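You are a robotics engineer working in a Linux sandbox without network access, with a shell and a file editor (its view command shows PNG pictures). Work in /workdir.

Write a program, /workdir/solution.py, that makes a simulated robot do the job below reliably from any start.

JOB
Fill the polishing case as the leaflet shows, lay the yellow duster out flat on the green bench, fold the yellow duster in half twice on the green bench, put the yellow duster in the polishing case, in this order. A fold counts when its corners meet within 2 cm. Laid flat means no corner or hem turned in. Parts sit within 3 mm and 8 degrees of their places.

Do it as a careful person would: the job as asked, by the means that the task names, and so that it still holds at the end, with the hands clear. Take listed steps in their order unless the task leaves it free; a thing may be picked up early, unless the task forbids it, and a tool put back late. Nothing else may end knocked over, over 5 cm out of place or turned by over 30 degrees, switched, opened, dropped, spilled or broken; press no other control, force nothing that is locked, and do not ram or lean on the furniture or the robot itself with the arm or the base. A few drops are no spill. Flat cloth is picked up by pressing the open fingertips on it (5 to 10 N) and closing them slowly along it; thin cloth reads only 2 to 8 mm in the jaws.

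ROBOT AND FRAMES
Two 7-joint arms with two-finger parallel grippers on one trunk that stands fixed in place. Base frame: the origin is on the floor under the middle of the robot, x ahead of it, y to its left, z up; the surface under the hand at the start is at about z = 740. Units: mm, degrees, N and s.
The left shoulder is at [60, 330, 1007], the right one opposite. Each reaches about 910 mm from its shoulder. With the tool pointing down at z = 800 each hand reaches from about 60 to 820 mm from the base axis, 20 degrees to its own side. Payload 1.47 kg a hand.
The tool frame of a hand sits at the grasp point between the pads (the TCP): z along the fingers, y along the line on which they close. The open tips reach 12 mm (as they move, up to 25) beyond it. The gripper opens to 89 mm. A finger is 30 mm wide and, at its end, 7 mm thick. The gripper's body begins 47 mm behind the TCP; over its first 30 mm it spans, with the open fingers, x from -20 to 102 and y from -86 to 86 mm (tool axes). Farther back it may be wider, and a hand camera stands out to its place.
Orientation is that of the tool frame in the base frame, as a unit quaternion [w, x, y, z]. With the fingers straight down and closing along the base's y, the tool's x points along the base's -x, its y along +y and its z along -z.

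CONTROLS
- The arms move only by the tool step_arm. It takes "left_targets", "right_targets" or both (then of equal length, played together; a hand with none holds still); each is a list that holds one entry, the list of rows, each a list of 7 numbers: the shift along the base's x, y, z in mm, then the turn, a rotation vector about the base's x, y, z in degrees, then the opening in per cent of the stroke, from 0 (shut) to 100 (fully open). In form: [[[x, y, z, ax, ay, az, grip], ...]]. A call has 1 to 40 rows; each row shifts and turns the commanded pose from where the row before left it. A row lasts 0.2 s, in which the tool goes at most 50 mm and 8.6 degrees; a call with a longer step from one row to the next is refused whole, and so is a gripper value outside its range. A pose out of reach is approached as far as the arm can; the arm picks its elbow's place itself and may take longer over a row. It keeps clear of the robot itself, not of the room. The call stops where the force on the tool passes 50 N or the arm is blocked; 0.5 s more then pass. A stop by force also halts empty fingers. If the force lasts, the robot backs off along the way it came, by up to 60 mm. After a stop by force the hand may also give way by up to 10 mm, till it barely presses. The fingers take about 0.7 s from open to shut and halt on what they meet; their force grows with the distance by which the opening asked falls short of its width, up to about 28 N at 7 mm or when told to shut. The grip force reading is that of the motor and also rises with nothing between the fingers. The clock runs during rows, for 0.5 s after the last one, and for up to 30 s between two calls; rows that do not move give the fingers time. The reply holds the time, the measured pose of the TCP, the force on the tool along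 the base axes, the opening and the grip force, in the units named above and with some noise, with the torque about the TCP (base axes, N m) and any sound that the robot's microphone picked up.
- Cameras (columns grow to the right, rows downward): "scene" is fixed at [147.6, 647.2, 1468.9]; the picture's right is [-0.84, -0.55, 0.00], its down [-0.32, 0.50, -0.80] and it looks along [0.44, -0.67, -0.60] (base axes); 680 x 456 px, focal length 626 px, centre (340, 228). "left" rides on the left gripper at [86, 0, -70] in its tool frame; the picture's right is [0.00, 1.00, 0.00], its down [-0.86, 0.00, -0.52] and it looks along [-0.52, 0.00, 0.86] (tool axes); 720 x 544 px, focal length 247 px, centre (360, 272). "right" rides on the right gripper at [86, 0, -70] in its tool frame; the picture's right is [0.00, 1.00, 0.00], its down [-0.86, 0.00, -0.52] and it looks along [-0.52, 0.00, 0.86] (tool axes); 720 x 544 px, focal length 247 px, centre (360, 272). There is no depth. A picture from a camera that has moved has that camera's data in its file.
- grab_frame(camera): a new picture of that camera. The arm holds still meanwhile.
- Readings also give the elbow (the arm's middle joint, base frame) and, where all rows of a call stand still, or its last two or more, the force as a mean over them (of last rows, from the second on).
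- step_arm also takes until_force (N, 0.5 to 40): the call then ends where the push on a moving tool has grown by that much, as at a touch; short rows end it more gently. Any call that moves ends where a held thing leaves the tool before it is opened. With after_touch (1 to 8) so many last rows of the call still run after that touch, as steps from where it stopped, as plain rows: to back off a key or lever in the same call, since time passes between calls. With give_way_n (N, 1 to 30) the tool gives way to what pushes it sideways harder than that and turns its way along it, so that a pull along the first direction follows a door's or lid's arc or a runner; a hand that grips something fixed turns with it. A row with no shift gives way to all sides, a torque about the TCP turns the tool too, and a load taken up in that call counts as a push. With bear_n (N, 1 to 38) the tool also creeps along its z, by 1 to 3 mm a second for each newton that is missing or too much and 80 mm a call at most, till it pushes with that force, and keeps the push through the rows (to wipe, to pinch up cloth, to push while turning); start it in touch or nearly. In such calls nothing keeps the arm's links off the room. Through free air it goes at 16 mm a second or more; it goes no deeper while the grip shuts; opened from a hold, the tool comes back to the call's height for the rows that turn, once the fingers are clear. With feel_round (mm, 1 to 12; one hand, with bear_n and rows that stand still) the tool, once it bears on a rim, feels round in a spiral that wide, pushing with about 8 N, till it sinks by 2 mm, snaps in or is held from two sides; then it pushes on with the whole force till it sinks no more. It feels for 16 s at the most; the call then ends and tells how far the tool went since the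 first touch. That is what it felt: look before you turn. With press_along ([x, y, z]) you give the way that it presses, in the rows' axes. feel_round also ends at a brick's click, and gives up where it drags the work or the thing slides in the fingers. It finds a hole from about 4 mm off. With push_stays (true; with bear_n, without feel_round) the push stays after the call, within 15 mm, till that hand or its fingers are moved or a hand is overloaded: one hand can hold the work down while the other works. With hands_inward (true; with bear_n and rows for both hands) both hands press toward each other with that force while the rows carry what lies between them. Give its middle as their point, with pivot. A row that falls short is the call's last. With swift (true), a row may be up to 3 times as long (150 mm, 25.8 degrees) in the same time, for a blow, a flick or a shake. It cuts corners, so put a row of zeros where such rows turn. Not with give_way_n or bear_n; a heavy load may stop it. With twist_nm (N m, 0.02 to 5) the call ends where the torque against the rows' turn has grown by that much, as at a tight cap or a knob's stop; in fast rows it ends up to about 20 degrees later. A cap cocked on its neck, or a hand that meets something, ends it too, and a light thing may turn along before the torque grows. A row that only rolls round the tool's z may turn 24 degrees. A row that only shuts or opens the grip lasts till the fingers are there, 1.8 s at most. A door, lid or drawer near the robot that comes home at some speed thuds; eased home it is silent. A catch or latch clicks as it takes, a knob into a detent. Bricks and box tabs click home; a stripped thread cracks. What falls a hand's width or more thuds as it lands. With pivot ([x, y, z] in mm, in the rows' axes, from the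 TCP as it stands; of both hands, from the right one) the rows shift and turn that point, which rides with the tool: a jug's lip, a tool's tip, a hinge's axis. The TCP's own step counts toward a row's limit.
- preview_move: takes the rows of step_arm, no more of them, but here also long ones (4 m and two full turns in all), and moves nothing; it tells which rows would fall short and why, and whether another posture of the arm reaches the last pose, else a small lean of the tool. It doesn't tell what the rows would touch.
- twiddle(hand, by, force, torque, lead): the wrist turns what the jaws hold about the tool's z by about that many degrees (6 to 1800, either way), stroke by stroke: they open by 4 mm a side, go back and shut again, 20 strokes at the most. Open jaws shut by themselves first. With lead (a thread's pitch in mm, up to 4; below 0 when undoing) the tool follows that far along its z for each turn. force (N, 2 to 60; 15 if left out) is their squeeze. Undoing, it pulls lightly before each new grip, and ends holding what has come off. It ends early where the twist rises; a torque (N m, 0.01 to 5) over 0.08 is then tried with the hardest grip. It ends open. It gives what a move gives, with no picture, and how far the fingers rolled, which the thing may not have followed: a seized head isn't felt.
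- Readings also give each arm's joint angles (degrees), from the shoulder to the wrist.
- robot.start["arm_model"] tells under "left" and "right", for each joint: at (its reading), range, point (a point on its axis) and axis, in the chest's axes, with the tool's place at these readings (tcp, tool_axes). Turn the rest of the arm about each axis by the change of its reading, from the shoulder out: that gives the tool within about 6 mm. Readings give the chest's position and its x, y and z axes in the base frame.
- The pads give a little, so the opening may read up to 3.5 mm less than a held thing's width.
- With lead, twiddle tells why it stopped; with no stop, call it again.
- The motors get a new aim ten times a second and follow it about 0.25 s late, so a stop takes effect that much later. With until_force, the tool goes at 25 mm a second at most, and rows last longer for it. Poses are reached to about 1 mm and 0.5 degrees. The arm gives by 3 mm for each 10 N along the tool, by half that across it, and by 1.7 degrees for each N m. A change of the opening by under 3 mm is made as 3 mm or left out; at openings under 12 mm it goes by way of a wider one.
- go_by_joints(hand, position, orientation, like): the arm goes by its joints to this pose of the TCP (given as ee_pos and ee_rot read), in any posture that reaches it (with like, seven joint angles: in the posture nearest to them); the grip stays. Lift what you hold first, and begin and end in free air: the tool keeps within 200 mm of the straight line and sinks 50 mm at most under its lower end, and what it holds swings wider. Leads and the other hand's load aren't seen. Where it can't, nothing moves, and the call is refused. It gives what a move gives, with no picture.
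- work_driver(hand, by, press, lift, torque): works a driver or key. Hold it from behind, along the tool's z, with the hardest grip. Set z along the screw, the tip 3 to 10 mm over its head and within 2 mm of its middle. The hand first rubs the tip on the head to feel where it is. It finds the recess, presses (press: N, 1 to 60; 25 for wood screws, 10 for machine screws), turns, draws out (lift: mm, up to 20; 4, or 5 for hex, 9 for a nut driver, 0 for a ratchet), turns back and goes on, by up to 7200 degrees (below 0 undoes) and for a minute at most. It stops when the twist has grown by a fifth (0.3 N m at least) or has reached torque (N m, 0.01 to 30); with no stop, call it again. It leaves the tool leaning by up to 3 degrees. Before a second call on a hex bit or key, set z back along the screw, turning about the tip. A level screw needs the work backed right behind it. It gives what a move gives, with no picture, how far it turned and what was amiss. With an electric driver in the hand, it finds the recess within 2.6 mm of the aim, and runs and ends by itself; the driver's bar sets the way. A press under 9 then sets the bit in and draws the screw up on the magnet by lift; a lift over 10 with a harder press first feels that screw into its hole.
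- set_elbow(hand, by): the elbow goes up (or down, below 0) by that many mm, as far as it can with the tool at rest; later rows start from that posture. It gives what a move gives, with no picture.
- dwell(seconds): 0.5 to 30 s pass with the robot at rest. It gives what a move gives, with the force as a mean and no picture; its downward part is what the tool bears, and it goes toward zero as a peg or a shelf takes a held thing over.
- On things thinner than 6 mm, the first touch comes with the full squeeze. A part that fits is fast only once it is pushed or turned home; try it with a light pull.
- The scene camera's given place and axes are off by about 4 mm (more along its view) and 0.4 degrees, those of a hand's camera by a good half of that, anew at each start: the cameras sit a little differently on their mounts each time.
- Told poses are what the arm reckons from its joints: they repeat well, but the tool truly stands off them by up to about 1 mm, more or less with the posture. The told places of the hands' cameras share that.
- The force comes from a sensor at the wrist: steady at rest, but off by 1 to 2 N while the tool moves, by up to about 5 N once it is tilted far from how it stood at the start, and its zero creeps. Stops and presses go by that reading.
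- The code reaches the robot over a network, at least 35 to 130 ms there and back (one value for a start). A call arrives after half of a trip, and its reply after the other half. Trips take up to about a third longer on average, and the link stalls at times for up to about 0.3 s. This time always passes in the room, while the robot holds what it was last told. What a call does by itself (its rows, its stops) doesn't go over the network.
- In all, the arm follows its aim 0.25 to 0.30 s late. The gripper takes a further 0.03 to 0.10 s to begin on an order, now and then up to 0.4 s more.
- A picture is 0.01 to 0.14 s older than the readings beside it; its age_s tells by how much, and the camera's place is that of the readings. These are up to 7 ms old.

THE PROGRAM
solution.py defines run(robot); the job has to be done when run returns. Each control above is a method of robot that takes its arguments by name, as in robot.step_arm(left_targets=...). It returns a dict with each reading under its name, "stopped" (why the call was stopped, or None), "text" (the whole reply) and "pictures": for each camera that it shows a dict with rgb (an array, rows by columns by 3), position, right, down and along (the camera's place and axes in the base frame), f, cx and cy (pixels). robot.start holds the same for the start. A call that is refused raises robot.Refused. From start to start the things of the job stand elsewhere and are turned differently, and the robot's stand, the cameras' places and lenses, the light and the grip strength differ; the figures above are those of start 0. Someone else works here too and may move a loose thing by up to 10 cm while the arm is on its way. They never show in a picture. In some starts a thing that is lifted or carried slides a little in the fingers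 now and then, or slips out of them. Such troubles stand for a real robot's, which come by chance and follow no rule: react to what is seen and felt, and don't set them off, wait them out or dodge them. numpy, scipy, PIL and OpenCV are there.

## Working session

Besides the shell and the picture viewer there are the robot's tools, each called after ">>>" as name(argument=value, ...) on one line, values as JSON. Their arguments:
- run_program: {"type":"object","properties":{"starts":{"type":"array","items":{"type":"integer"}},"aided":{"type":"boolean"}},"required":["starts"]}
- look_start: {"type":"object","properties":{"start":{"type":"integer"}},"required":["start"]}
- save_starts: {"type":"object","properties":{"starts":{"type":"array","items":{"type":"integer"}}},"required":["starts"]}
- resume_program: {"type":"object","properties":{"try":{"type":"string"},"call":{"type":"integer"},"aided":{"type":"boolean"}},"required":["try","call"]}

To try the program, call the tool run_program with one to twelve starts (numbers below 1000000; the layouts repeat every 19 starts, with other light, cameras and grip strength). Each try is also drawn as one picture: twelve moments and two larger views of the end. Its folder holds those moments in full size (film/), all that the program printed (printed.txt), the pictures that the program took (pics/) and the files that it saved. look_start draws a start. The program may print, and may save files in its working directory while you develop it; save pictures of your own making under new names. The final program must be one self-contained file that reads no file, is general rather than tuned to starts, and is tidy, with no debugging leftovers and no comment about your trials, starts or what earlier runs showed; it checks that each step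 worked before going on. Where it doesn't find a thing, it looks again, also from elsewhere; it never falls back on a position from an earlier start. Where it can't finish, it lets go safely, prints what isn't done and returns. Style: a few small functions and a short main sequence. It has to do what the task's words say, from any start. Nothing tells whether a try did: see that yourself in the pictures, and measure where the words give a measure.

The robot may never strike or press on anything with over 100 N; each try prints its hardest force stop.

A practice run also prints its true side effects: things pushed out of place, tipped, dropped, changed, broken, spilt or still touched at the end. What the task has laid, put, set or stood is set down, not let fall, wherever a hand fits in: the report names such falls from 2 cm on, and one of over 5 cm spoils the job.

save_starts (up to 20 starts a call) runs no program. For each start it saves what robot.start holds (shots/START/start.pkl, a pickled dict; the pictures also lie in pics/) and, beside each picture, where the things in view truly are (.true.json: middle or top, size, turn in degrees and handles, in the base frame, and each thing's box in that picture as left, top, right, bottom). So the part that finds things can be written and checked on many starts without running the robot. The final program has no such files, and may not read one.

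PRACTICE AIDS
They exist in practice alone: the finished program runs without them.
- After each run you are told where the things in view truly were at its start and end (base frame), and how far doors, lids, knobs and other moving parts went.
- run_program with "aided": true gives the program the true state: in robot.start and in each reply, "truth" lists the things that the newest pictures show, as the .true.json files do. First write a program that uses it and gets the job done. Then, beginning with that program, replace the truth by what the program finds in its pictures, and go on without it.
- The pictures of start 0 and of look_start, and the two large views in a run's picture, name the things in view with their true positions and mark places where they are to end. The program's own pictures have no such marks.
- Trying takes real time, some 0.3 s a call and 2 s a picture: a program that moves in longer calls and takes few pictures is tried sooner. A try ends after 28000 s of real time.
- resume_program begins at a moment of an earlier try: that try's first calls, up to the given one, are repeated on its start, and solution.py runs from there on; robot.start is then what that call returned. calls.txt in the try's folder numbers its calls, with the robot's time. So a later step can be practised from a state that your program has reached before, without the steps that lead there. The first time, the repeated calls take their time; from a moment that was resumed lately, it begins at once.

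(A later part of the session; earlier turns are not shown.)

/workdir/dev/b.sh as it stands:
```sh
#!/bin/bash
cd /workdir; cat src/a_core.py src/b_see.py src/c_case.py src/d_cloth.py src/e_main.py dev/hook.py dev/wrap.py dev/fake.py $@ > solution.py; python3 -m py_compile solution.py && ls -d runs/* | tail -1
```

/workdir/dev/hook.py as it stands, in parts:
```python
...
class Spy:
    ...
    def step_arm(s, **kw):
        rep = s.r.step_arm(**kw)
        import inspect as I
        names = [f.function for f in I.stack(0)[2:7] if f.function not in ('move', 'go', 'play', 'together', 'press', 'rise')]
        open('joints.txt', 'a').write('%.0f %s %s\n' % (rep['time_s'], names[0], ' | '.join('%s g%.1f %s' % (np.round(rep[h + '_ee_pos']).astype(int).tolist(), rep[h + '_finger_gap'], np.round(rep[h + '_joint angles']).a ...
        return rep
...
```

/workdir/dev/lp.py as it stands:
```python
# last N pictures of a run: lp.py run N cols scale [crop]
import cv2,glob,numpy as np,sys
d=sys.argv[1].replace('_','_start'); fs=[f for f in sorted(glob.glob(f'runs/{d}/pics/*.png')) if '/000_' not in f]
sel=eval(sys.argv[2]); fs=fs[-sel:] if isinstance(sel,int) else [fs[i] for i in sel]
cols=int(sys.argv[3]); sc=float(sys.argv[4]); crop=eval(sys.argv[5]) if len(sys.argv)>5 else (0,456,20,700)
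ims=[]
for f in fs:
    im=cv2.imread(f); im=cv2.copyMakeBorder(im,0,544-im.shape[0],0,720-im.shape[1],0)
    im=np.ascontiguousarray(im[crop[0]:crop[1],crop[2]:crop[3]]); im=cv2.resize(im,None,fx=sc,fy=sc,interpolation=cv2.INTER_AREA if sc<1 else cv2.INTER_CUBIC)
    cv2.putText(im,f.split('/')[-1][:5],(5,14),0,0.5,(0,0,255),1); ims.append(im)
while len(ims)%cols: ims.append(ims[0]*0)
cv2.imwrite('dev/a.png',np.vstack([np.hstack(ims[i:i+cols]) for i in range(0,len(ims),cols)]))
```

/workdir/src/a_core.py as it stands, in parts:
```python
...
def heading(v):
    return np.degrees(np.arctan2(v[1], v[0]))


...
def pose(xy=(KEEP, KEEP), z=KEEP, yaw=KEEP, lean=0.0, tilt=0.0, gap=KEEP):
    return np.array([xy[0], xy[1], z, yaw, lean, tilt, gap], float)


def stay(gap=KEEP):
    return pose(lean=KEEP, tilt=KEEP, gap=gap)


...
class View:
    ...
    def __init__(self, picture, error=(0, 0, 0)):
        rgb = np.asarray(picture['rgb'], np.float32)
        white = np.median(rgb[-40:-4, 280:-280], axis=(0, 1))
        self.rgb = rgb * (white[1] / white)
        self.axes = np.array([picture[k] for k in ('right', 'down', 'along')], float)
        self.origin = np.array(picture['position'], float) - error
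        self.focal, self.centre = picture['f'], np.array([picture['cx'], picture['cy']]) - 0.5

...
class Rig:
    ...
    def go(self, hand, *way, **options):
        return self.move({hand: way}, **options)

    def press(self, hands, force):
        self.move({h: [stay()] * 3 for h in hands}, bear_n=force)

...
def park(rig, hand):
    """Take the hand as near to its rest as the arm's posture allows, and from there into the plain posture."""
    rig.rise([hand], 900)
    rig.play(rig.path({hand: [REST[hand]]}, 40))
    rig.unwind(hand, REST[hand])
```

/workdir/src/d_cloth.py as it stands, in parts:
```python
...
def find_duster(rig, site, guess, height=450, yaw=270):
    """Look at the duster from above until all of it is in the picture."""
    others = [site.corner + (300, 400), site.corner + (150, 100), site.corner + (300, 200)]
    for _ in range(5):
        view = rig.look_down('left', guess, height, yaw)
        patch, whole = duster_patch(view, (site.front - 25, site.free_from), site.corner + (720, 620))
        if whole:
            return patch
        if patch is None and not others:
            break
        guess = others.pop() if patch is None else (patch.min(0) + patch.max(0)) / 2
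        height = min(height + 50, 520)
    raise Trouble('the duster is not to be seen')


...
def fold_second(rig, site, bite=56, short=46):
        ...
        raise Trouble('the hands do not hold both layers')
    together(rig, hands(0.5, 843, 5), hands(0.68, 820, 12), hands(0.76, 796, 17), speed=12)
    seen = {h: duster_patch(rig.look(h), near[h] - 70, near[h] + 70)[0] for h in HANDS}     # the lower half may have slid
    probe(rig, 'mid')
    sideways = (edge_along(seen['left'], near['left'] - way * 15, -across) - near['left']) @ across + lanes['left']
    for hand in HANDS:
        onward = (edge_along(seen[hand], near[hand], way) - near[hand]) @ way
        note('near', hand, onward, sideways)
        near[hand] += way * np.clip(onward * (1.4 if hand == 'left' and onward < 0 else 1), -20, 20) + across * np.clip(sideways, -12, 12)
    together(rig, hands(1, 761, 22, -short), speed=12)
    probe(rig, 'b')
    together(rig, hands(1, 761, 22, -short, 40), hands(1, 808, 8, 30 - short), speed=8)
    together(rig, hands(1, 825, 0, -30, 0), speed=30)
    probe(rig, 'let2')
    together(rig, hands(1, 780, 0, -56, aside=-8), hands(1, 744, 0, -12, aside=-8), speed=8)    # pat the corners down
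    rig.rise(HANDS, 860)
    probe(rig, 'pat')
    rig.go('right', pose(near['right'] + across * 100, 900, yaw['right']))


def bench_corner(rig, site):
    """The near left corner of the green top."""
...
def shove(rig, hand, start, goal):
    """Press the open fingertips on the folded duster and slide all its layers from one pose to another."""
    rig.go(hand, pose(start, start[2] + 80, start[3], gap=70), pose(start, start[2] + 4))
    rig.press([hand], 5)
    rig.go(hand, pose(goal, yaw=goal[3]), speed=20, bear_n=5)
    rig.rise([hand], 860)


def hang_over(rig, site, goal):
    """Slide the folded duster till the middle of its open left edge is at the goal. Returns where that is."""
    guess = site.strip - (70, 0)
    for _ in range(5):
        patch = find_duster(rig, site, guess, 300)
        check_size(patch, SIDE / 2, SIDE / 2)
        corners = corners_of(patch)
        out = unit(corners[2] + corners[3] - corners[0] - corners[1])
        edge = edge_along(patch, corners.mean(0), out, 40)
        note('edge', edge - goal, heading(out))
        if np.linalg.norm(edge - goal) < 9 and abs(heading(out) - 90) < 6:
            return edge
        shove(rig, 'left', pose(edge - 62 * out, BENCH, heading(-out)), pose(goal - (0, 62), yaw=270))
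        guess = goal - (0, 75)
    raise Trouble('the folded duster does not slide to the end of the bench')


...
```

View /workdir/dev/a.png

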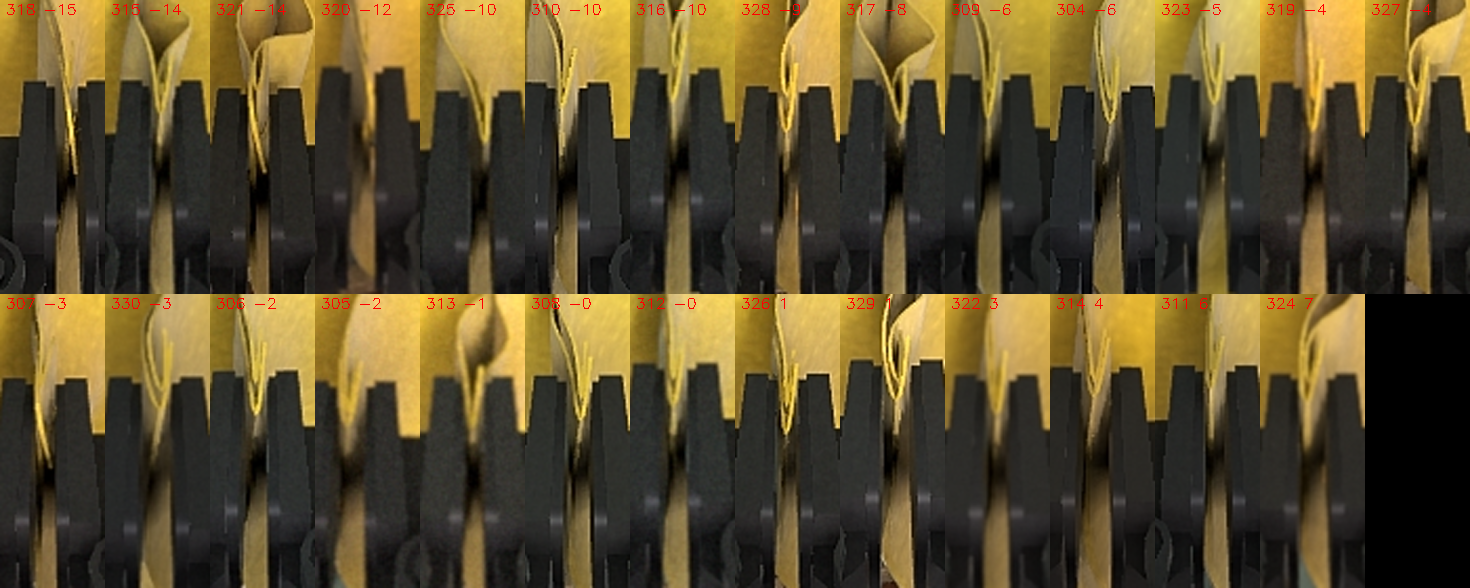

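```bash
cd /workdir; python3 - <<'E'
s=open('src/a_core.py').read()
s=s.replace('''        white = np.median(rgb[-40:-4, 280:-280], axis=(0, 1))
''','''        body = rgb[-30:-2, 130:-130].reshape(-1, 3)
        white = np.median(body[body.max(1) <= max(244, np.percentile(body.max(1), 5))], axis=0)     # unclipped pixels
''')
open('src/a_core.py','w').write(s)
s=open('src/d_cloth.py').read()
s=s.replace('''pose(start, start[2] + 4))
    rig.press([hand], 5)
    rig.go(hand, pose(goal, yaw=goal[3]), speed=20, bear_n=5)
''','''pose(start, start[2] + 3), stay(), stay())
    force = 5 + float(np.clip(rig.force(hand)[2], 0, 5))       # the sensor's zero creeps
    rig.press([hand], force)
    rig.press([hand], force)
    rig.go(hand, pose(goal, yaw=goal[3]), speed=20, bear_n=force)
''').replace('''    rig.press([hand], force)
    rig.press([hand], force)
''','''    rig.go(hand, *[stay()] * 6, bear_n=force)
''')
s=s.replace('''    for _ in range(5):
        patch = find_duster(rig, site, guess, 300)''','''    for slack in range(6, 16, 2):
        patch = find_duster(rig, site, guess, 300)''')
s=s.replace("if np.linalg.norm(edge - goal) < 9 and abs(heading(out) - 90) < 6:","if np.linalg.norm(edge - goal) < slack + 3 and abs(heading(out) - 90) < slack:")
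s=s.replace("(1.4 if hand == 'left' and onward < 0 else 1)","(1.4 if hand == 'left' else 1)")
s=s.replace('''    rig.go('right', pose(near['right'] + across * 100, 900, yaw['right']))
''','''    rig.go('right', pose(near['right'] + across * 100, 900, yaw['right']))
    park(rig, 'right')
    park(rig, 'left')
''')
open('src/d_cloth.py','w').write(s)
s=open('dev/hook.py').read()
s=s.replace("'%s g%.1f %s' % (np.round(rep[h + '_ee_pos']).astype(int).tolist(), rep[h + '_finger_gap'],","'%s g%.1f f%.1f %s' % (np.round(rep[h + '_ee_pos']).astype(int).tolist(), rep[h + '_finger_gap'], rep[h + '_force'][2],")
open('dev/hook.py','w').write(s)
E
sed -i "s/^LOUD = .*/LOUD = ('TROUBLE',)/" dev/hook.py; dev/b.sh dev/x_full.py
```

```text
runs/205_start330
```

>>> run_program(starts=[331,332,333,334,335,336,337,338,339,340,341,342], aided=true)

```text
start 331: the program ran to its end; ended at 561 s after 355 calls; force stops 0; side effects: none; picture: runs/206_start331/film.png
truly, at the start (base frame, mm): white compound bar middle [330.0, -94.0, 771.0], turned -107.0 degrees; red compound bar middle [389.0, -179.0, 783.0], turned 99.0 degrees; blue compound bar middle [386.0, -483.0, 751.0], turned -168.0 degrees; hard buffing wheel middle [325.0, -301.0, 757.0], turned 22.0 degrees; yellow duster middle [606.0, 318.0, 753.0], its own corners [[489.0, 249.0, 741.0], [706.0, 240.0, 741.0], [712.0, 397.0, 741.0], [511.0, 408.0, 741.0]], 40% lying open; green bench top [695.0, -192.0, 740.0], turned -90.0 degrees; polishing case top [534.0, -217.0, 758.0], turned -90.0 degrees; polishing board middle [492.0, -265.0, 746.0], turned -90.0 degrees; polishing case middle [534.0, -265.0, 779.0], turned -90.0 degrees
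truly, at the end (base frame, mm): white compound bar middle [469.0, -364.0, 805.0], turned -93.0 degrees; red compound bar middle [509.0, -366.0, 805.0], turned 87.0 degrees; blue compound bar middle [549.0, -368.0, 805.0], turned -92.0 degrees; hard buffing wheel middle [607.0, -371.0, 784.0], turned 54.0 degrees; yellow duster middle [430.0, 15.0, 745.0], its own corners [[340.0, 84.0, 741.0], [349.0, 78.0, 741.0], [361.0, 67.0, 752.0], [355.0, 69.0, 756.0]], 27% lying open; polishing case top [552.0, -223.0, 758.0], turned -93.0 degrees; polishing leaflet middle [809.0, -91.0, 873.0], turned -89.0 degrees; polishing board middle [508.0, -270.0, 746.0], turned -93.0 degrees; polishing case middle [549.0, -270.0, 779.0], turned -93.0 degrees
TROUBLE the duster has lost its shape
TROUBLE the duster measures 173 by 158 mm
TROUBLE the duster measures 173 by 158 mm
Not done: fold it twice, put it in the case (the duster measures 173 by 158 mm)

start 332: the program ran to its end; ended at 509 s after 310 calls; force stops 0; side effects: none; picture: runs/206_start332/film.png
truly, at the start (base frame, mm): white compound bar middle [448.0, -257.0, 783.0], turned -87.0 degrees; red compound bar middle [393.0, -157.0, 783.0], turned -35.0 degrees; blue compound bar middle [405.0, -292.0, 783.0], turned -54.0 degrees; hard buffing wheel middle [395.0, -387.0, 762.0], turned -78.0 degrees; yellow duster middle [701.0, 299.0, 753.0], its own corners [[593.0, 216.0, 741.0], [810.0, 234.0, 741.0], [796.0, 390.0, 741.0], [596.0, 377.0, 741.0]], 40% lying open; green bench top [745.0, -192.0, 740.0], turned -90.0 degrees; polishing case top [584.0, -217.0, 758.0], turned -90.0 degrees; polishing case middle [584.0, -265.0, 779.0], turned -90.0 degrees; polishing board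 middle [542.0, -265.0, 746.0], turned -90.0 degrees
truly, at the end (base frame, mm): white compound bar middle [508.0, -362.0, 805.0], turned -90.0 degrees; red compound bar middle [548.0, -362.0, 805.0], turned -90.0 degrees; blue compound bar middle [588.0, -363.0, 805.0], turned -90.0 degrees; hard buffing wheel middle [646.0, -363.0, 784.0], turned -68.0 degrees; yellow duster middle [587.0, -211.0, 762.0], its own corners [[522.0, -131.0, 759.0], [531.0, -135.0, 759.0], [516.0, -143.0, 762.0], [515.0, -140.0, 761.0]], 27% lying open; green bench top [745.0, -192.0, 740.0], turned -90.0 degrees; polishing case top [584.0, -217.0, 758.0], turned -90.0 degrees; polishing case middle [584.0, -265.0, 779.0], turned -90.0 degrees; polishing board middle [542.0, -265.0, 746.0], turned -90.0 degrees
TROUBLE the part has slipped
F2 [15] -8,5 -14,-4 -15,-2; F2 [18] -8,5 -14,1^11 -16,1; case [17] -9,4 -15,-8 -16,-5;

start 333: the program ran to its end; ended at 478 s after 295 calls; force stops 0; side effects: none; picture: runs/206_start333/film.png
truly, at the start (base frame, mm): white compound bar middle [389.0, -192.0, 783.0], turned 29.0 degrees; red compound bar middle [354.0, -256.0, 783.0], turned 15.0 degrees; blue compound bar middle [380.0, -301.0, 783.0], turned 96.0 degrees; hard buffing wheel middle [382.0, -417.0, 762.0], turned -64.0 degrees; yellow duster middle [710.0, 309.0, 753.0], its own corners [[599.0, 231.0, 741.0], [816.0, 241.0, 741.0], [808.0, 397.0, 741.0], [607.0, 391.0, 741.0]], 39% lying open; green bench top [695.0, -192.0, 740.0], turned -90.0 degrees; polishing case top [534.0, -217.0, 758.0], turned -90.0 degrees; polishing board middle [492.0, -265.0, 746.0], turned -90.0 degrees; polishing case middle [534.0, -265.0, 779.0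], turned -90.0 degrees
truly, at the end (base frame, mm): white compound bar middle [458.0, -363.0, 805.0], turned 90.0 degrees; red compound bar middle [498.0, -363.0, 805.0], turned 90.0 degrees; blue compound bar middle [538.0, -363.0, 805.0], turned 90.0 degrees; hard buffing wheel middle [596.0, -363.0, 784.0], turned -46.0 degrees; yellow duster middle [534.0, -213.0, 761.0], its own corners [[458.0, -137.0, 759.0], [468.0, -141.0, 759.0], [466.0, -148.0, 763.0], [463.0, -146.0, 762.0]], 27% lying open; green bench top [695.0, -192.0, 740.0], turned -90.0 degrees; polishing case top [534.0, -217.0, 758.0], turned -90.0 degrees; polishing case middle [534.0, -265.0, 779.0], turned -90.0 degrees; polishing board middle [492.0, -265.0, 746.0], turned -90.0 degrees; red tape gun middle [694.0, 579.0, 769.0], turned 10.0 degrees
truly, parts that move: brown carton back bottom flap turns from 90 (shut) to 0 (open) degrees: 0 at the start, 0 to 0 on the way, 0 at the end
F2 [11] -7,6 1,-1 -3,1; F2 [14] -7,4 1,3^9 -2,4; case [14] -10,4 -2,-7 -5,-5;

start 334: the program ran to its end; ended at 534 s after 352 calls; force stops 0; side effects: none; picture: runs/206_start334/film.png
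truly, at the start (base frame, mm): white compound bar middle [357.0, -161.0, 783.0], turned 160.0 degrees; red compound bar middle [380.0, -300.0, 783.0], turned 72.0 degrees; blue compound bar middle [348.0, -207.0, 783.0], turned 34.0 degrees; hard buffing wheel middle [377.0, -453.0, 762.0], turned 164.0 degrees; yellow duster middle [657.0, 249.0, 753.0], its own corners [[525.0, 217.0, 741.0], [731.0, 146.0, 741.0], [781.0, 294.0, 741.0], [591.0, 363.0, 741.0]], 41% lying open; green bench top [695.0, -242.0, 740.0], turned -90.0 degrees; polishing case top [534.0, -267.0, 758.0], turned -90.0 degrees; polishing board middle [492.0, -315.0, 746.0], turned -90.0 degrees; polishing case middle [534.0, -315.0, 779.0], turned -90.0 degrees
truly, at the end (base frame, mm): white compound bar middle [458.0, -413.0, 805.0], turned 90.0 degrees; red compound bar middle [498.0, -413.0, 805.0], turned 90.0 degrees; blue compound bar middle [538.0, -413.0, 805.0], turned 90.0 degrees; hard buffing wheel middle [596.0, -413.0, 784.0], turned -171.0 degrees; yellow duster middle [537.0, -263.0, 762.0], its own corners [[458.0, -191.0, 759.0], [468.0, -196.0, 759.0], [475.0, -193.0, 764.0], [469.0, -192.0, 764.0]], 27% lying open; green bench top [695.0, -242.0, 740.0], turned -90.0 degrees; polishing case top [534.0, -267.0, 758.0], turned -90.0 degrees; polishing case middle [534.0, -315.0, 779.0], turned -90.0 degrees; polishing board middle [492.0, -315.0, 746.0], turned -90.0 degrees; red tape gun middle [694.0, 529.0, 769.0], turned 10.0 degrees
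TROUBLE the right hand did not get there: stopped in row 5 (right hand): the held thing left the tool; the commanded pose is now the measured one
F2 [16] -10,7 6,8 1,10; F2 [18] -10,7 7,10 1,11; case [18] -10,5 7,3 1,4;

start 335: the program ran to its end; ended at 536 s after 315 calls; force stops 0; side effects: none; picture: runs/206_start335/film.png
truly, at the start (base frame, mm): white compound bar middle [398.0, -114.0, 783.0], turned 48.0 degrees; red compound bar middle [349.0, -118.0, 783.0], turned -7.0 degrees; blue compound bar middle [398.0, -323.0, 783.0], turned -142.0 degrees; hard buffing wheel middle [373.0, -260.0, 762.0], turned -90.0 degrees; yellow duster middle [651.0, 336.0, 753.0], its own corners [[532.0, 270.0, 741.0], [750.0, 256.0, 741.0], [759.0, 413.0, 741.0], [558.0, 428.0, 741.0]], 39% lying open; green bench top [695.0, -92.0, 740.0], turned -90.0 degrees; polishing case top [534.0, -117.0, 758.0], turned -90.0 degrees; polishing case middle [534.0, -165.0, 779.0], turned -90.0 degrees; polishing board middle [492.0, -165.0, 746.0], turned -90.0 degrees
truly, at the end (base frame, mm): white compound bar middle [460.0, -262.0, 805.0], turned 89.0 degrees; red compound bar middle [500.0, -262.0, 805.0], turned 90.0 degrees; blue compound bar middle [540.0, -262.0, 805.0], turned -89.0 degrees; hard buffing wheel middle [597.0, -261.0, 784.0], turned -98.0 degrees; yellow duster middle [538.0, -111.0, 761.0], its own corners [[471.0, -37.0, 759.0], [479.0, -42.0, 759.0], [466.0, -49.0, 762.0], [459.0, -41.0, 762.0]], 29% lying open; green bench top [695.0, -92.0, 740.0], turned -90.0 degrees; polishing case top [535.0, -116.0, 758.0], turned -90.0 degrees; polishing case middle [535.0, -164.0, 779.0], turned -90.0 degrees
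F2 [20] -9,6 -14,-5 -20,3; F2 [25] -9,9 -15,3^14 -20,11^9; case [20] -8,5 -13,-7 -20,1;

start 336: the program ran to its end; ended at 678 s after 407 calls; force stops 0; side effects: none; picture: runs/206_start336/film.png
truly, at the start (base frame, mm): white compound bar middle [424.0, -115.0, 783.0], turned -55.0 degrees; red compound bar middle [393.0, -183.0, 783.0], turned 14.0 degrees; blue compound bar middle [452.0, -482.0, 755.0], turned -6.0 degrees; hard buffing wheel middle [411.0, -300.0, 762.0], turned -162.0 degrees; yellow duster middle [673.0, 247.0, 753.0], its own corners [[542.0, 212.0, 741.0], [749.0, 146.0, 741.0], [796.0, 296.0, 741.0], [605.0, 359.0, 741.0]], 40% lying open; green bench top [745.0, -192.0, 740.0], turned -90.0 degrees; polishing case top [584.0, -217.0, 758.0], turned -90.0 degrees; polishing case middle [584.0, -265.0, 779.0], turned -90.0 degrees; polishing board middle [542.0, -265.0, 746.0], turned -90.0 degrees
truly, at the end (base frame, mm): white compound bar middle [507.0, -364.0, 805.0], turned -90.0 degrees; red compound bar middle [547.0, -363.0, 805.0], turned -90.0 degrees; blue compound bar middle [587.0, -364.0, 805.0], turned -90.0 degrees; hard buffing wheel middle [645.0, -364.0, 784.0], turned -160.0 degrees; yellow duster middle [587.0, -212.0, 763.0], its own corners [[507.0, -139.0, 759.0], [517.0, -143.0, 759.0], [517.0, -153.0, 764.0], [511.0, -149.0, 764.0]], 27% lying open; green bench top [745.0, -192.0, 740.0], turned -90.0 degrees; polishing case top [583.0, -218.0, 758.0], turned -90.0 degrees; polishing case middle [583.0, -266.0, 779.0], turned -90.0 degrees; polishing board middle [542.0, -265.0, 746.0], turned -90.0 degrees
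TROUBLE the part does not go in
TROUBLE the part has slipped
TROUBLE the part does not go in
F2 [12] -7,9 1,0 -5,4; F2 [14] -8,9 1,3 -5,7; case [18] -10,4 0,-10 -6,-6;

start 337: the program ran to its end; ended at 552 s after 324 calls; force stops 0; side effects: none; picture: runs/206_start337/film.png
truly, at the start (base frame, mm): white compound bar middle [328.0, -61.0, 783.0], turned 22.0 degrees; red compound bar middle [324.0, -121.0, 783.0], turned 32.0 degrees; blue compound bar middle [297.0, -252.0, 783.0], turned 106.0 degrees; hard buffing wheel middle [292.0, -330.0, 762.0], turned -29.0 degrees; yellow duster middle [605.0, 330.0, 753.0], its own corners [[510.0, 233.0, 741.0], [723.0, 283.0, 741.0], [687.0, 434.0, 741.0], [489.0, 392.0, 741.0]], 40% lying open; green bench top [645.0, -142.0, 740.0], turned -90.0 degrees; polishing case top [484.0, -167.0, 758.0], turned -90.0 degrees; polishing case middle [484.0, -215.0, 779.0], turned -90.0 degrees; polishing board middle [442.0, -215.0, 746.0], turned -90.0 degrees; polishing leaflet middle [737.0, -229.0, 873.0], turned -93.0 degrees
truly, at the end (base frame, mm): white compound bar middle [408.0, -310.0, 805.0], turned -90.0 degrees; red compound bar middle [448.0, -311.0, 805.0], turned 90.0 degrees; blue compound bar middle [488.0, -311.0, 805.0], turned 90.0 degrees; hard buffing wheel middle [546.0, -311.0, 784.0], turned -24.0 degrees; yellow duster middle [488.0, -162.0, 762.0], its own corners [[409.0, -86.0, 759.0], [420.0, -93.0, 759.0], [423.0, -100.0, 763.0], [415.0, -97.0, 761.0]], 27% lying open; green bench top [645.0, -142.0, 740.0], turned -90.0 degrees; polishing case top [484.0, -165.0, 758.0], turned -90.0 degrees; polishing case middle [484.0, -213.0, 779.0], turned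 -90.0 degrees; polishing board middle [442.0, -215.0, 746.0], turned -90.0 degrees
TROUBLE the part has slipped
F2 [16] -12,9 3,6 -4,7; F2 [17] -12,10 3,9 -4,8; case [20] -11,7 3,-7 -5,-4;

start 338: the program ran to its end; ended at 494 s after 308 calls; force stops 0; side effects: none; picture: runs/206_start338/film.png
truly, at the start (base frame, mm): white compound bar middle [344.0, -166.0, 783.0], turned 176.0 degrees; red compound bar middle [400.0, -218.0, 783.0], turned -103.0 degrees; blue compound bar middle [351.0, -283.0, 783.0], turned -64.0 degrees; hard buffing wheel middle [369.0, -443.0, 762.0], turned 7.0 degrees; yellow duster middle [626.0, 235.0, 753.0], its own corners [[512.0, 161.0, 741.0], [730.0, 162.0, 741.0], [729.0, 319.0, 741.0], [527.0, 321.0, 741.0]], 40% lying open; green bench top [695.0, -242.0, 740.0], turned -90.0 degrees; polishing case top [534.0, -267.0, 758.0], turned -90.0 degrees; polishing case middle [534.0, -315.0, 779.0], turned -90.0 degrees; polishing board middle [492.0, -315.0, 746.0], turned -90.0 degrees
truly, at the end (base frame, mm): white compound bar middle [458.0, -411.0, 805.0], turned 90.0 degrees; red compound bar middle [499.0, -411.0, 805.0], turned -90.0 degrees; blue compound bar middle [539.0, -411.0, 805.0], turned -90.0 degrees; hard buffing wheel middle [596.0, -411.0, 784.0], turned 29.0 degrees; yellow duster middle [534.0, -260.0, 762.0], its own corners [[459.0, -185.0, 759.0], [470.0, -186.0, 759.0], [465.0, -196.0, 763.0], [460.0, -192.0, 763.0]], 28% lying open; green bench top [695.0, -242.0, 740.0], turned -90.0 degrees; polishing case top [535.0, -265.0, 758.0], turned -90.0 degrees; polishing case middle [535.0, -313.0, 779.0], turned -90.0 degrees; polishing board middle [492.0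, -315.0, 746.0], turned -90.0 degrees; red tape gun middle [694.0, 529.0, 769.0], turned 10.0 degrees
F2 [12] -10,3 -2,-1^9 -8,2; F2 [11] -10,5 -3,2 -9,5; case [13] -11,1 -5,-10 -10,-6;

start 339: the program ran to its end; ended at 531 s after 305 calls; force stops 0; side effects: none; picture: runs/206_start339/film.png
truly, at the start (base frame, mm): white compound bar middle [254.0, -163.0, 783.0], turned -33.0 degrees; red compound bar middle [274.0, -208.0, 783.0], turned -90.0 degrees; blue compound bar middle [259.0, -423.0, 783.0], turned -118.0 degrees; hard buffing wheel middle [269.0, -290.0, 762.0], turned 18.0 degrees; yellow duster middle [614.0, 292.0, 753.0], its own corners [[521.0, 194.0, 741.0], [732.0, 246.0, 741.0], [694.0, 398.0, 741.0], [498.0, 352.0, 741.0]], 40% lying open; green bench top [595.0, -192.0, 740.0], turned -90.0 degrees; polishing case top [434.0, -217.0, 758.0], turned -90.0 degrees; polishing case middle [434.0, -265.0, 779.0], turned -90.0 degrees; polishing board middle [392.0, -265.0, 746.0], turned -90.0 degrees; polishing leaflet middle [685.0, -280.0, 873.0], turned -97.0 degrees
truly, at the end (base frame, mm): white compound bar middle [357.0, -363.0, 805.0], turned -91.0 degrees; red compound bar middle [397.0, -364.0, 805.0], turned -91.0 degrees; blue compound bar middle [437.0, -364.0, 805.0], turned -91.0 degrees; hard buffing wheel middle [495.0, -366.0, 784.0], turned 9.0 degrees; yellow duster middle [432.0, -212.0, 761.0], its own corners [[356.0, -135.0, 759.0], [368.0, -138.0, 759.0], [363.0, -151.0, 765.0], [356.0, -149.0, 760.0]], 28% lying open; green bench top [595.0, -192.0, 740.0], turned -90.0 degrees; polishing case top [435.0, -219.0, 758.0], turned -91.0 degrees; polishing case middle [434.0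, -266.0, 779.0], turned -91.0 degrees; red tape gun middle [594.0, 579.0, 769.0], turned 10.0 degrees; polishing board middle [392.0, -265.0, 746.0], turned -90.0 degrees; polishing leaflet middle [685.0, -280.0, 873.0], turned -97.0 degrees
truly, parts that move: brown carton back bottom flap turns from 90 (shut) to 0 (open) degrees: 0 at the start, 0 to 0 on the way, 0 at the end; brown carton back wall turns from 90 (shut) to 0 (open) degrees: 178 at the start, 178 to 178 on the way, 178 at the end
F2 [14] -10,4 -1,-5 -8,-4; F2 [17] -11,4 -3,0^12 -9,-3; case [18] -12,3 -5,-13 -12,-11;

start 340: the program ran to its end; ended at 564 s after 340 calls; force stops 0; side effects: none; picture: runs/206_start340/film.png
truly, at the start (base frame, mm): white compound bar middle [335.0, -95.0, 783.0], turned 59.0 degrees; red compound bar middle [330.0, -11.0, 751.0], turned 177.0 degrees; blue compound bar middle [351.0, -226.0, 783.0], turned -88.0 degrees; hard buffing wheel middle [325.0, -162.0, 762.0], turned -70.0 degrees; yellow duster middle [648.0, 306.0, 753.0], its own corners [[543.0, 219.0, 741.0], [759.0, 245.0, 741.0], [740.0, 401.0, 741.0], [540.0, 379.0, 741.0]], 40% lying open; green bench top [645.0, -142.0, 740.0], turned -90.0 degrees; polishing case top [484.0, -167.0, 758.0], turned -90.0 degrees; polishing case middle [484.0, -215.0, 779.0], turned -90.0 degrees; polishing board middle [442.0, -215.0, 746.0], turned -90.0 degrees; polishing leaflet middle [744.0, -188.0, 873.0], turned -88.0 degrees
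truly, at the end (base frame, mm): white compound bar middle [408.0, -313.0, 805.0], turned 90.0 degrees; red compound bar middle [448.0, -313.0, 805.0], turned 90.0 degrees; blue compound bar middle [489.0, -313.0, 805.0], turned -90.0 degrees; hard buffing wheel middle [546.0, -313.0, 784.0], turned -99.0 degrees; yellow duster middle [485.0, -161.0, 761.0], its own corners [[406.0, -87.0, 759.0], [419.0, -90.0, 759.0], [418.0, -95.0, 763.0], [412.0, -94.0, 763.0]], 27% lying open; green bench top [645.0, -142.0, 740.0], turned -90.0 degrees; polishing case top [484.0, -167.0, 758.0], turned -90.0 degrees; polishing case middle [484.0, -215.0, 779.0], turned -90.0 degrees; polishing board middle [442.0, -215.0, 746.0], turned -90.0 degrees; red tape gun middle [644.0, 629.0, 769.0], turned 10.0 degrees
truly, parts that move: brown carton back bottom flap turns from 90 (shut) to 0 (open) degrees: 0 at the start, 0 to 0 on the way, 0 at the end; brown carton back wall turns from 90 (shut) to 0 (open) degrees: 178 at the start, 178 to 178 on the way, 178 at the end
TROUBLE the fingers did not shut on the part
F2 [12] -10,4 1,3 -3,3; F2 [13] -10,5 1,6 -3,6; case [15] -13,3 -1,-5 -7,-4;

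start 341: the program ran to its end; ended at 563 s after 334 calls; force stops 0; side effects: none; picture: runs/206_start341/film.png
truly, at the start (base frame, mm): white compound bar middle [301.0, -63.0, 783.0], turned -104.0 degrees; red compound bar middle [336.0, -127.0, 783.0], turned 125.0 degrees; blue compound bar middle [324.0, -176.0, 783.0], turned -90.0 degrees; hard buffing wheel middle [276.0, -269.0, 758.0], turned -116.0 degrees; yellow duster middle [627.0, 425.0, 753.0], its own corners [[498.0, 382.0, 741.0], [710.0, 329.0, 741.0], [747.0, 481.0, 741.0], [553.0, 533.0, 741.0]], 40% lying open; green bench top [645.0, -92.0, 740.0], turned -90.0 degrees; polishing case top [484.0, -117.0, 758.0], turned -90.0 degrees; polishing case middle [484.0, -165.0, 779.0], turned -90.0 degrees; polishing board middle [442.0, -165.0, 746.0], turned -90.0 degrees; polishing leaflet middle [790.0, -144.0, 873.0], turned -76.0 degrees
truly, at the end (base frame, mm): white compound bar middle [408.0, -263.0, 805.0], turned -90.0 degrees; red compound bar middle [448.0, -263.0, 805.0], turned 89.0 degrees; blue compound bar middle [488.0, -263.0, 805.0], turned -90.0 degrees; hard buffing wheel middle [546.0, -264.0, 784.0], turned -88.0 degrees; yellow duster middle [486.0, -113.0, 762.0], its own corners [[410.0, -37.0, 760.0], [416.0, -44.0, 759.0], [418.0, -52.0, 764.0], [414.0, -49.0, 763.0]], 27% lying open; green bench top [645.0, -92.0, 740.0], turned -90.0 degrees; polishing case top [485.0, -118.0, 758.0], turned -90.0 degrees; polishing case middle [485.0, -165.0, 779.0], turned -90.0 degrees
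F2 [13] -5,12 3,5 0,7; F2 [15] -5,11 3,7^9 0,9; case [17] -6,7 2,-8 -2,-5;

start 342: the program ran to its end; ended at 532 s after 320 calls; force stops 0; side effects: none; picture: runs/206_start342/film.png
truly, at the start (base frame, mm): white compound bar middle [391.0, -273.0, 783.0], turned 133.0 degrees; red compound bar middle [359.0, -195.0, 783.0], turned 77.0 degrees; blue compound bar middle [365.0, -415.0, 783.0], turned 171.0 degrees; hard buffing wheel middle [329.0, -339.0, 758.0], turned -69.0 degrees; yellow duster middle [709.0, 323.0, 753.0], its own corners [[586.0, 264.0, 741.0], [803.0, 238.0, 741.0], [821.0, 393.0, 741.0], [621.0, 420.0, 741.0]], 40% lying open; green bench top [695.0, -192.0, 740.0], turned -90.0 degrees; polishing case top [534.0, -217.0, 758.0], turned -90.0 degrees; polishing case middle [534.0, -265.0, 779.0], turned -90.0 degrees; polishing board middle [492.0, -265.0, 746.0], turned -90.0 degrees
truly, at the end (base frame, mm): white compound bar middle [458.0, -363.0, 805.0], turned 90.0 degrees; red compound bar middle [498.0, -362.0, 805.0], turned 90.0 degrees; blue compound bar middle [538.0, -363.0, 805.0], turned -89.0 degrees; hard buffing wheel middle [596.0, -362.0, 784.0], turned -39.0 degrees; yellow duster middle [535.0, -212.0, 761.0], its own corners [[460.0, -136.0, 759.0], [467.0, -138.0, 759.0], [471.0, -145.0, 764.0], [463.0, -144.0, 764.0]], 27% lying open; green bench top [695.0, -192.0, 740.0], turned -90.0 degrees; polishing case top [534.0, -217.0, 758.0], turned -90.0 degrees; polishing case middle [534.0, -265.0, 779.0], turned -90.0 degrees; polishing board middle [492.0, -265.0, 746.0], turned -90.0 degrees; red tape gun middle [694.0, 579.0, 769.0], turned 10.0 degrees
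truly, parts that move: brown carton back bottom flap turns from 90 (shut) to 0 (open) degrees: 0 at the start, 0 to 0 on the way, 0 at the end; brown carton right wall turns from 90 (shut) to 0 (open) degrees: 2 at the start, 2 to 2 on the way, 2 at the end; brown carton back wall turns from 90 (shut) to 0 (open) degrees: 178 at the start, 178 to 178 on the way, 178 at the end
F2 [12] -6,6 5,3 -1,3; F2 [14] -5,5 6,4 0,5; case [15] -7,2 4,-7 -4,-6;
```

```bash
cd /workdir; python3 dev/e35.py 206 | cut -c1-175; tail -8 runs/206_start331/notes.txt; python3 dev/lp.py 206_331 "[-9,-7,-6,-5]" 4 0.5; for d in runs/206_*; do grep -E " (shove|pinch) " $d/joints.txt | sed -n '1p;3p' | grep -oE " f[-0-9.]+" | tr '\n' ' ' ; grep " shove " $d/joints.txt | head -2 | sed -E 's/^[0-9]+ shove \[[0-9]+ -?[0-9]+ ([0-9]+)\] g[0-9.]+ (f[-0-9.]+).*/\1 \2/' | tr '\n' ' '; echo; done
```

```text
332 T1-B1 -6,7 T2-B2 -8,5 B2-far 1,20 | held 1,18,-4 2,22,4 g 4,4 | T1 mid 8,-4 seen 8,-3,15 end 6,-7 | b 48,-1,20 let -8,-2,3 pat -11,-4
      near-T1 1,-26 far-B2 -1,-20 hand-T1 50,-25,20 B2-hand 3,18,-3 T2-hand 0,23,4 final B2,T2-hand -58,14 -59,16 R-L 13,-109,0 T1 b 8,-4 T1-B1 -7,6
333 T1-B1 -5,8 T2-B2 -5,3 B2-far -2,21 | held 2,21,-2 2,24,3 g 5,12 | T1 mid 2,-1 seen 3,-2,8 end 1,0 | b 48,-1,20 let 3,-3,2 pat 2,-3
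      near-T1 0,-26 far-B2 2,-21 hand-T1 49,-26,19 B2-hand 2,20,-2 T2-hand 1,23,3 final B2,T2-hand -43,19 -47,21 R-L 12,-107,0 T1 b 2,-1 T1-B1 -6,7
334 T1-B1 -8,5 T2-B2 -7,2 B2-far -1,24 | held 1,23,-5 2,25,1 g 6,4 | T1 mid 5,3 seen 5,1,19 end -1,6 | b 52,3,20 let 12,3,12 pat 9,5
      near-T1 1,-25 far-B2 1,-24 hand-T1 55,-23,21 B2-hand 3,24,-4 T2-hand 2,25,2 final B2,T2-hand -40,30 -45,32 R-L 16,-103,0 T1 b 0,-1 T1-B1 -9,8
335 T1-B1 -8,10 T2-B2 -7,5 B2-far 0,21 | held 0,19,-5 1,22,2 g 5,2 | T1 mid -6,-3 seen -7,-4,0 end -7,-2 | b 40,-4,20 let -12,-4,5 pat -13,-3
      near-T1 0,-26 far-B2 0,-21 hand-T1 43,-27,20 B2-hand 2,18,-3 T2-hand 0,22,3 final B2,T2-hand -50,18 -55,27 R-L 13,-107,0 T1 b -6,-3 T1-B1 -8,7
336 T1-B1 -5,6 T2-B2 -6,3 B2-far 2,26 | held 2,25,-4 2,27,2 g 6,12 | T1 mid -8,1 seen -7,1,5 end -12,5 | b 46,1,20 let 6,-3,13 pat 1,-3
      near-T1 2,-28 far-B2 -2,-26 hand-T1 48,-28,20 B2-hand 3,25,-3 T2-hand 1,27,3 final B2,T2-hand -43,23 -48,27 R-L 19,-103,0 T1 b -10,1 T1-B1 -6,10
337 T1-B1 -9,5 T2-B2 -10,3 B2-far 1,25 | held -1,25,-6 9,24,15 g 8,4 | T1 mid 5,2 seen 5,2,20 end 1,9 | b 48,0,26 let 21,-2,22 pat 6,1
      near-T1 2,-26 far-B2 -1,-25 hand-T1 52,-26,20 B2-hand 2,24,-8 T2-hand 2,22,18 final B2,T2-hand -40,29 -47,30 R-L 19,-102,0 T1 b 3,2 T1-B1 -11,10
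338 T1-B1 -10,5 T2-B2 -8,7 B2-far 0,19 | held 1,17,-2 2,23,2 g 4,11 | T1 mid -5,-3 seen -5,-4,1 end -7,-3 | b 43,-3,20 let 1,-1,8 pat 0,-1
      near-T1 3,-26 far-B2 0,-19 hand-T1 46,-25,20 B2-hand 2,17,-2 T2-hand 1,24,3 final B2,T2-hand -41,22 -46,25 R-L 17,-108,0 T1 b -5,-4 T1-B1 -10,4
339 T1-B1 -9,6 T2-B2 -10,4 B2-far -3,23 | held 1,21,-5 1,8,19 g 4,12 | T1 mid -5,-2 seen -3,-2,-2 end -8,-1 | b 41,-10,27 let 7,-9,22 pat 0,-7
      near-T1 1,-27 far-B2 3,-23 hand-T1 49,-27,20 B2-hand 3,21,-4 T2-hand -7,8,18 final B2,T2-hand -43,18 -49,19 R-L 14,-104,1 T1 b -6,-1 T1-B1 -10,5
340 T1-B1 -9,5 T2-B2 -8,1 B2-far 0,25 | held 2,26,-3 2,25,2 g 4,4 | T1 mid 9,6 seen 10,9,7 end 7,7 | b 51,3,20 let 5,1,4 pat 4,1
      near-T1 3,-27 far-B2 0,-25 hand-T1 54,-24,20 B2-hand 3,25,-2 T2-hand 1,25,3 final B2,T2-hand -45,24 -49,24 R-L 4,-105,1 T1 b 9,5 T1-B1 -10,5
341 T1-B1 -5,9 T2-B2 -5,1 B2-far 0,26 | held 2,23,-2 3,24,2 g 5,2 | T1 mid -5,0 seen -4,0,3 end -4,7 | b 47,3,20 let 12,-5,16 pat 4,0
      near-T1 3,-25 far-B2 0,-26 hand-T1 48,-24,20 B2-hand 2,23,-2 T2-hand 1,24,2 final B2,T2-hand -40,25 -43,28 R-L 15,-104,-1 T1 b -5,-1 T1-B1 -4,12
342 T1-B1 -4,6 T2-B2 -5,3 B2-far 0,23 | held 1,21,-5 2,24,0 g 6,5 | T1 mid -3,2 seen -2,3,-1 end -7,3 | b 50,-2,18 let 5,-1,2 pat 5,-1
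      near-T1 2,-27 far-B2 0,-23 hand-T1 50,-27,19 B2-hand 4,21,-4 T2-hand 1,24,2 final B2,T2-hand -41,23 -47,24 R-L 9,-107,0 T1 b -5,3 T1-B1 -5,7
inspect white 0.97 0.00 22 30 62
white 22 30 62 [468.5, -364.5, 835.2, 176.8, 0.0, 0.0] [-0.5, -0.5, -0.8]
inspect wheel 0.77 0.00 54 54 20
wheel 54 54 20 [606.7, -370.6, 792.9, 102.1, 0.0, 0.0] [-0.3, 0.4, -1.1]
near left 5.05 2.83
TROUBLE the duster has lost its shape
TROUBLE the duster measures 173 by 158 mm
TROUBLE the duster measures 173 by 158 mm
 f0.5  f0.6  f7.0  f6.5 
 f0.4  f0.1  f6.9  f6.5 767 f0.3 762 f6.0 
 f0.0  f0.7  f8.2  f5.9 767 f-0.2 761 f6.0 
 f-0.1  f0.4  f5.7  f6.7 767 f0.0 762 f4.3 
 f-0.1  f-0.5  f6.7  f7.1 767 f0.0 761 f5.2 
 f-0.7  f0.1  f7.1  f7.5 767 f-0.5 761 f6.0 
 f0.3  f0.2  f5.8  f8.1 767 f0.1 761 f6.0 
 f0.0  f-0.2  f6.1  f7.2 767 f-0.2 761 f6.2 
 f-0.4  f0.4  f6.9  f8.3 767 f-0.1 761 f4.8 
 f-0.3  f0.4  f4.9  f6.1 766 f-0.2 762 f5.1 
 f-0.1  f-0.3  f5.7  f7.7 766 f-0.3 761 f3.7 
 f0.4  f0.6  f6.5  f6.3 767 f0.3 762 f5.3 
```

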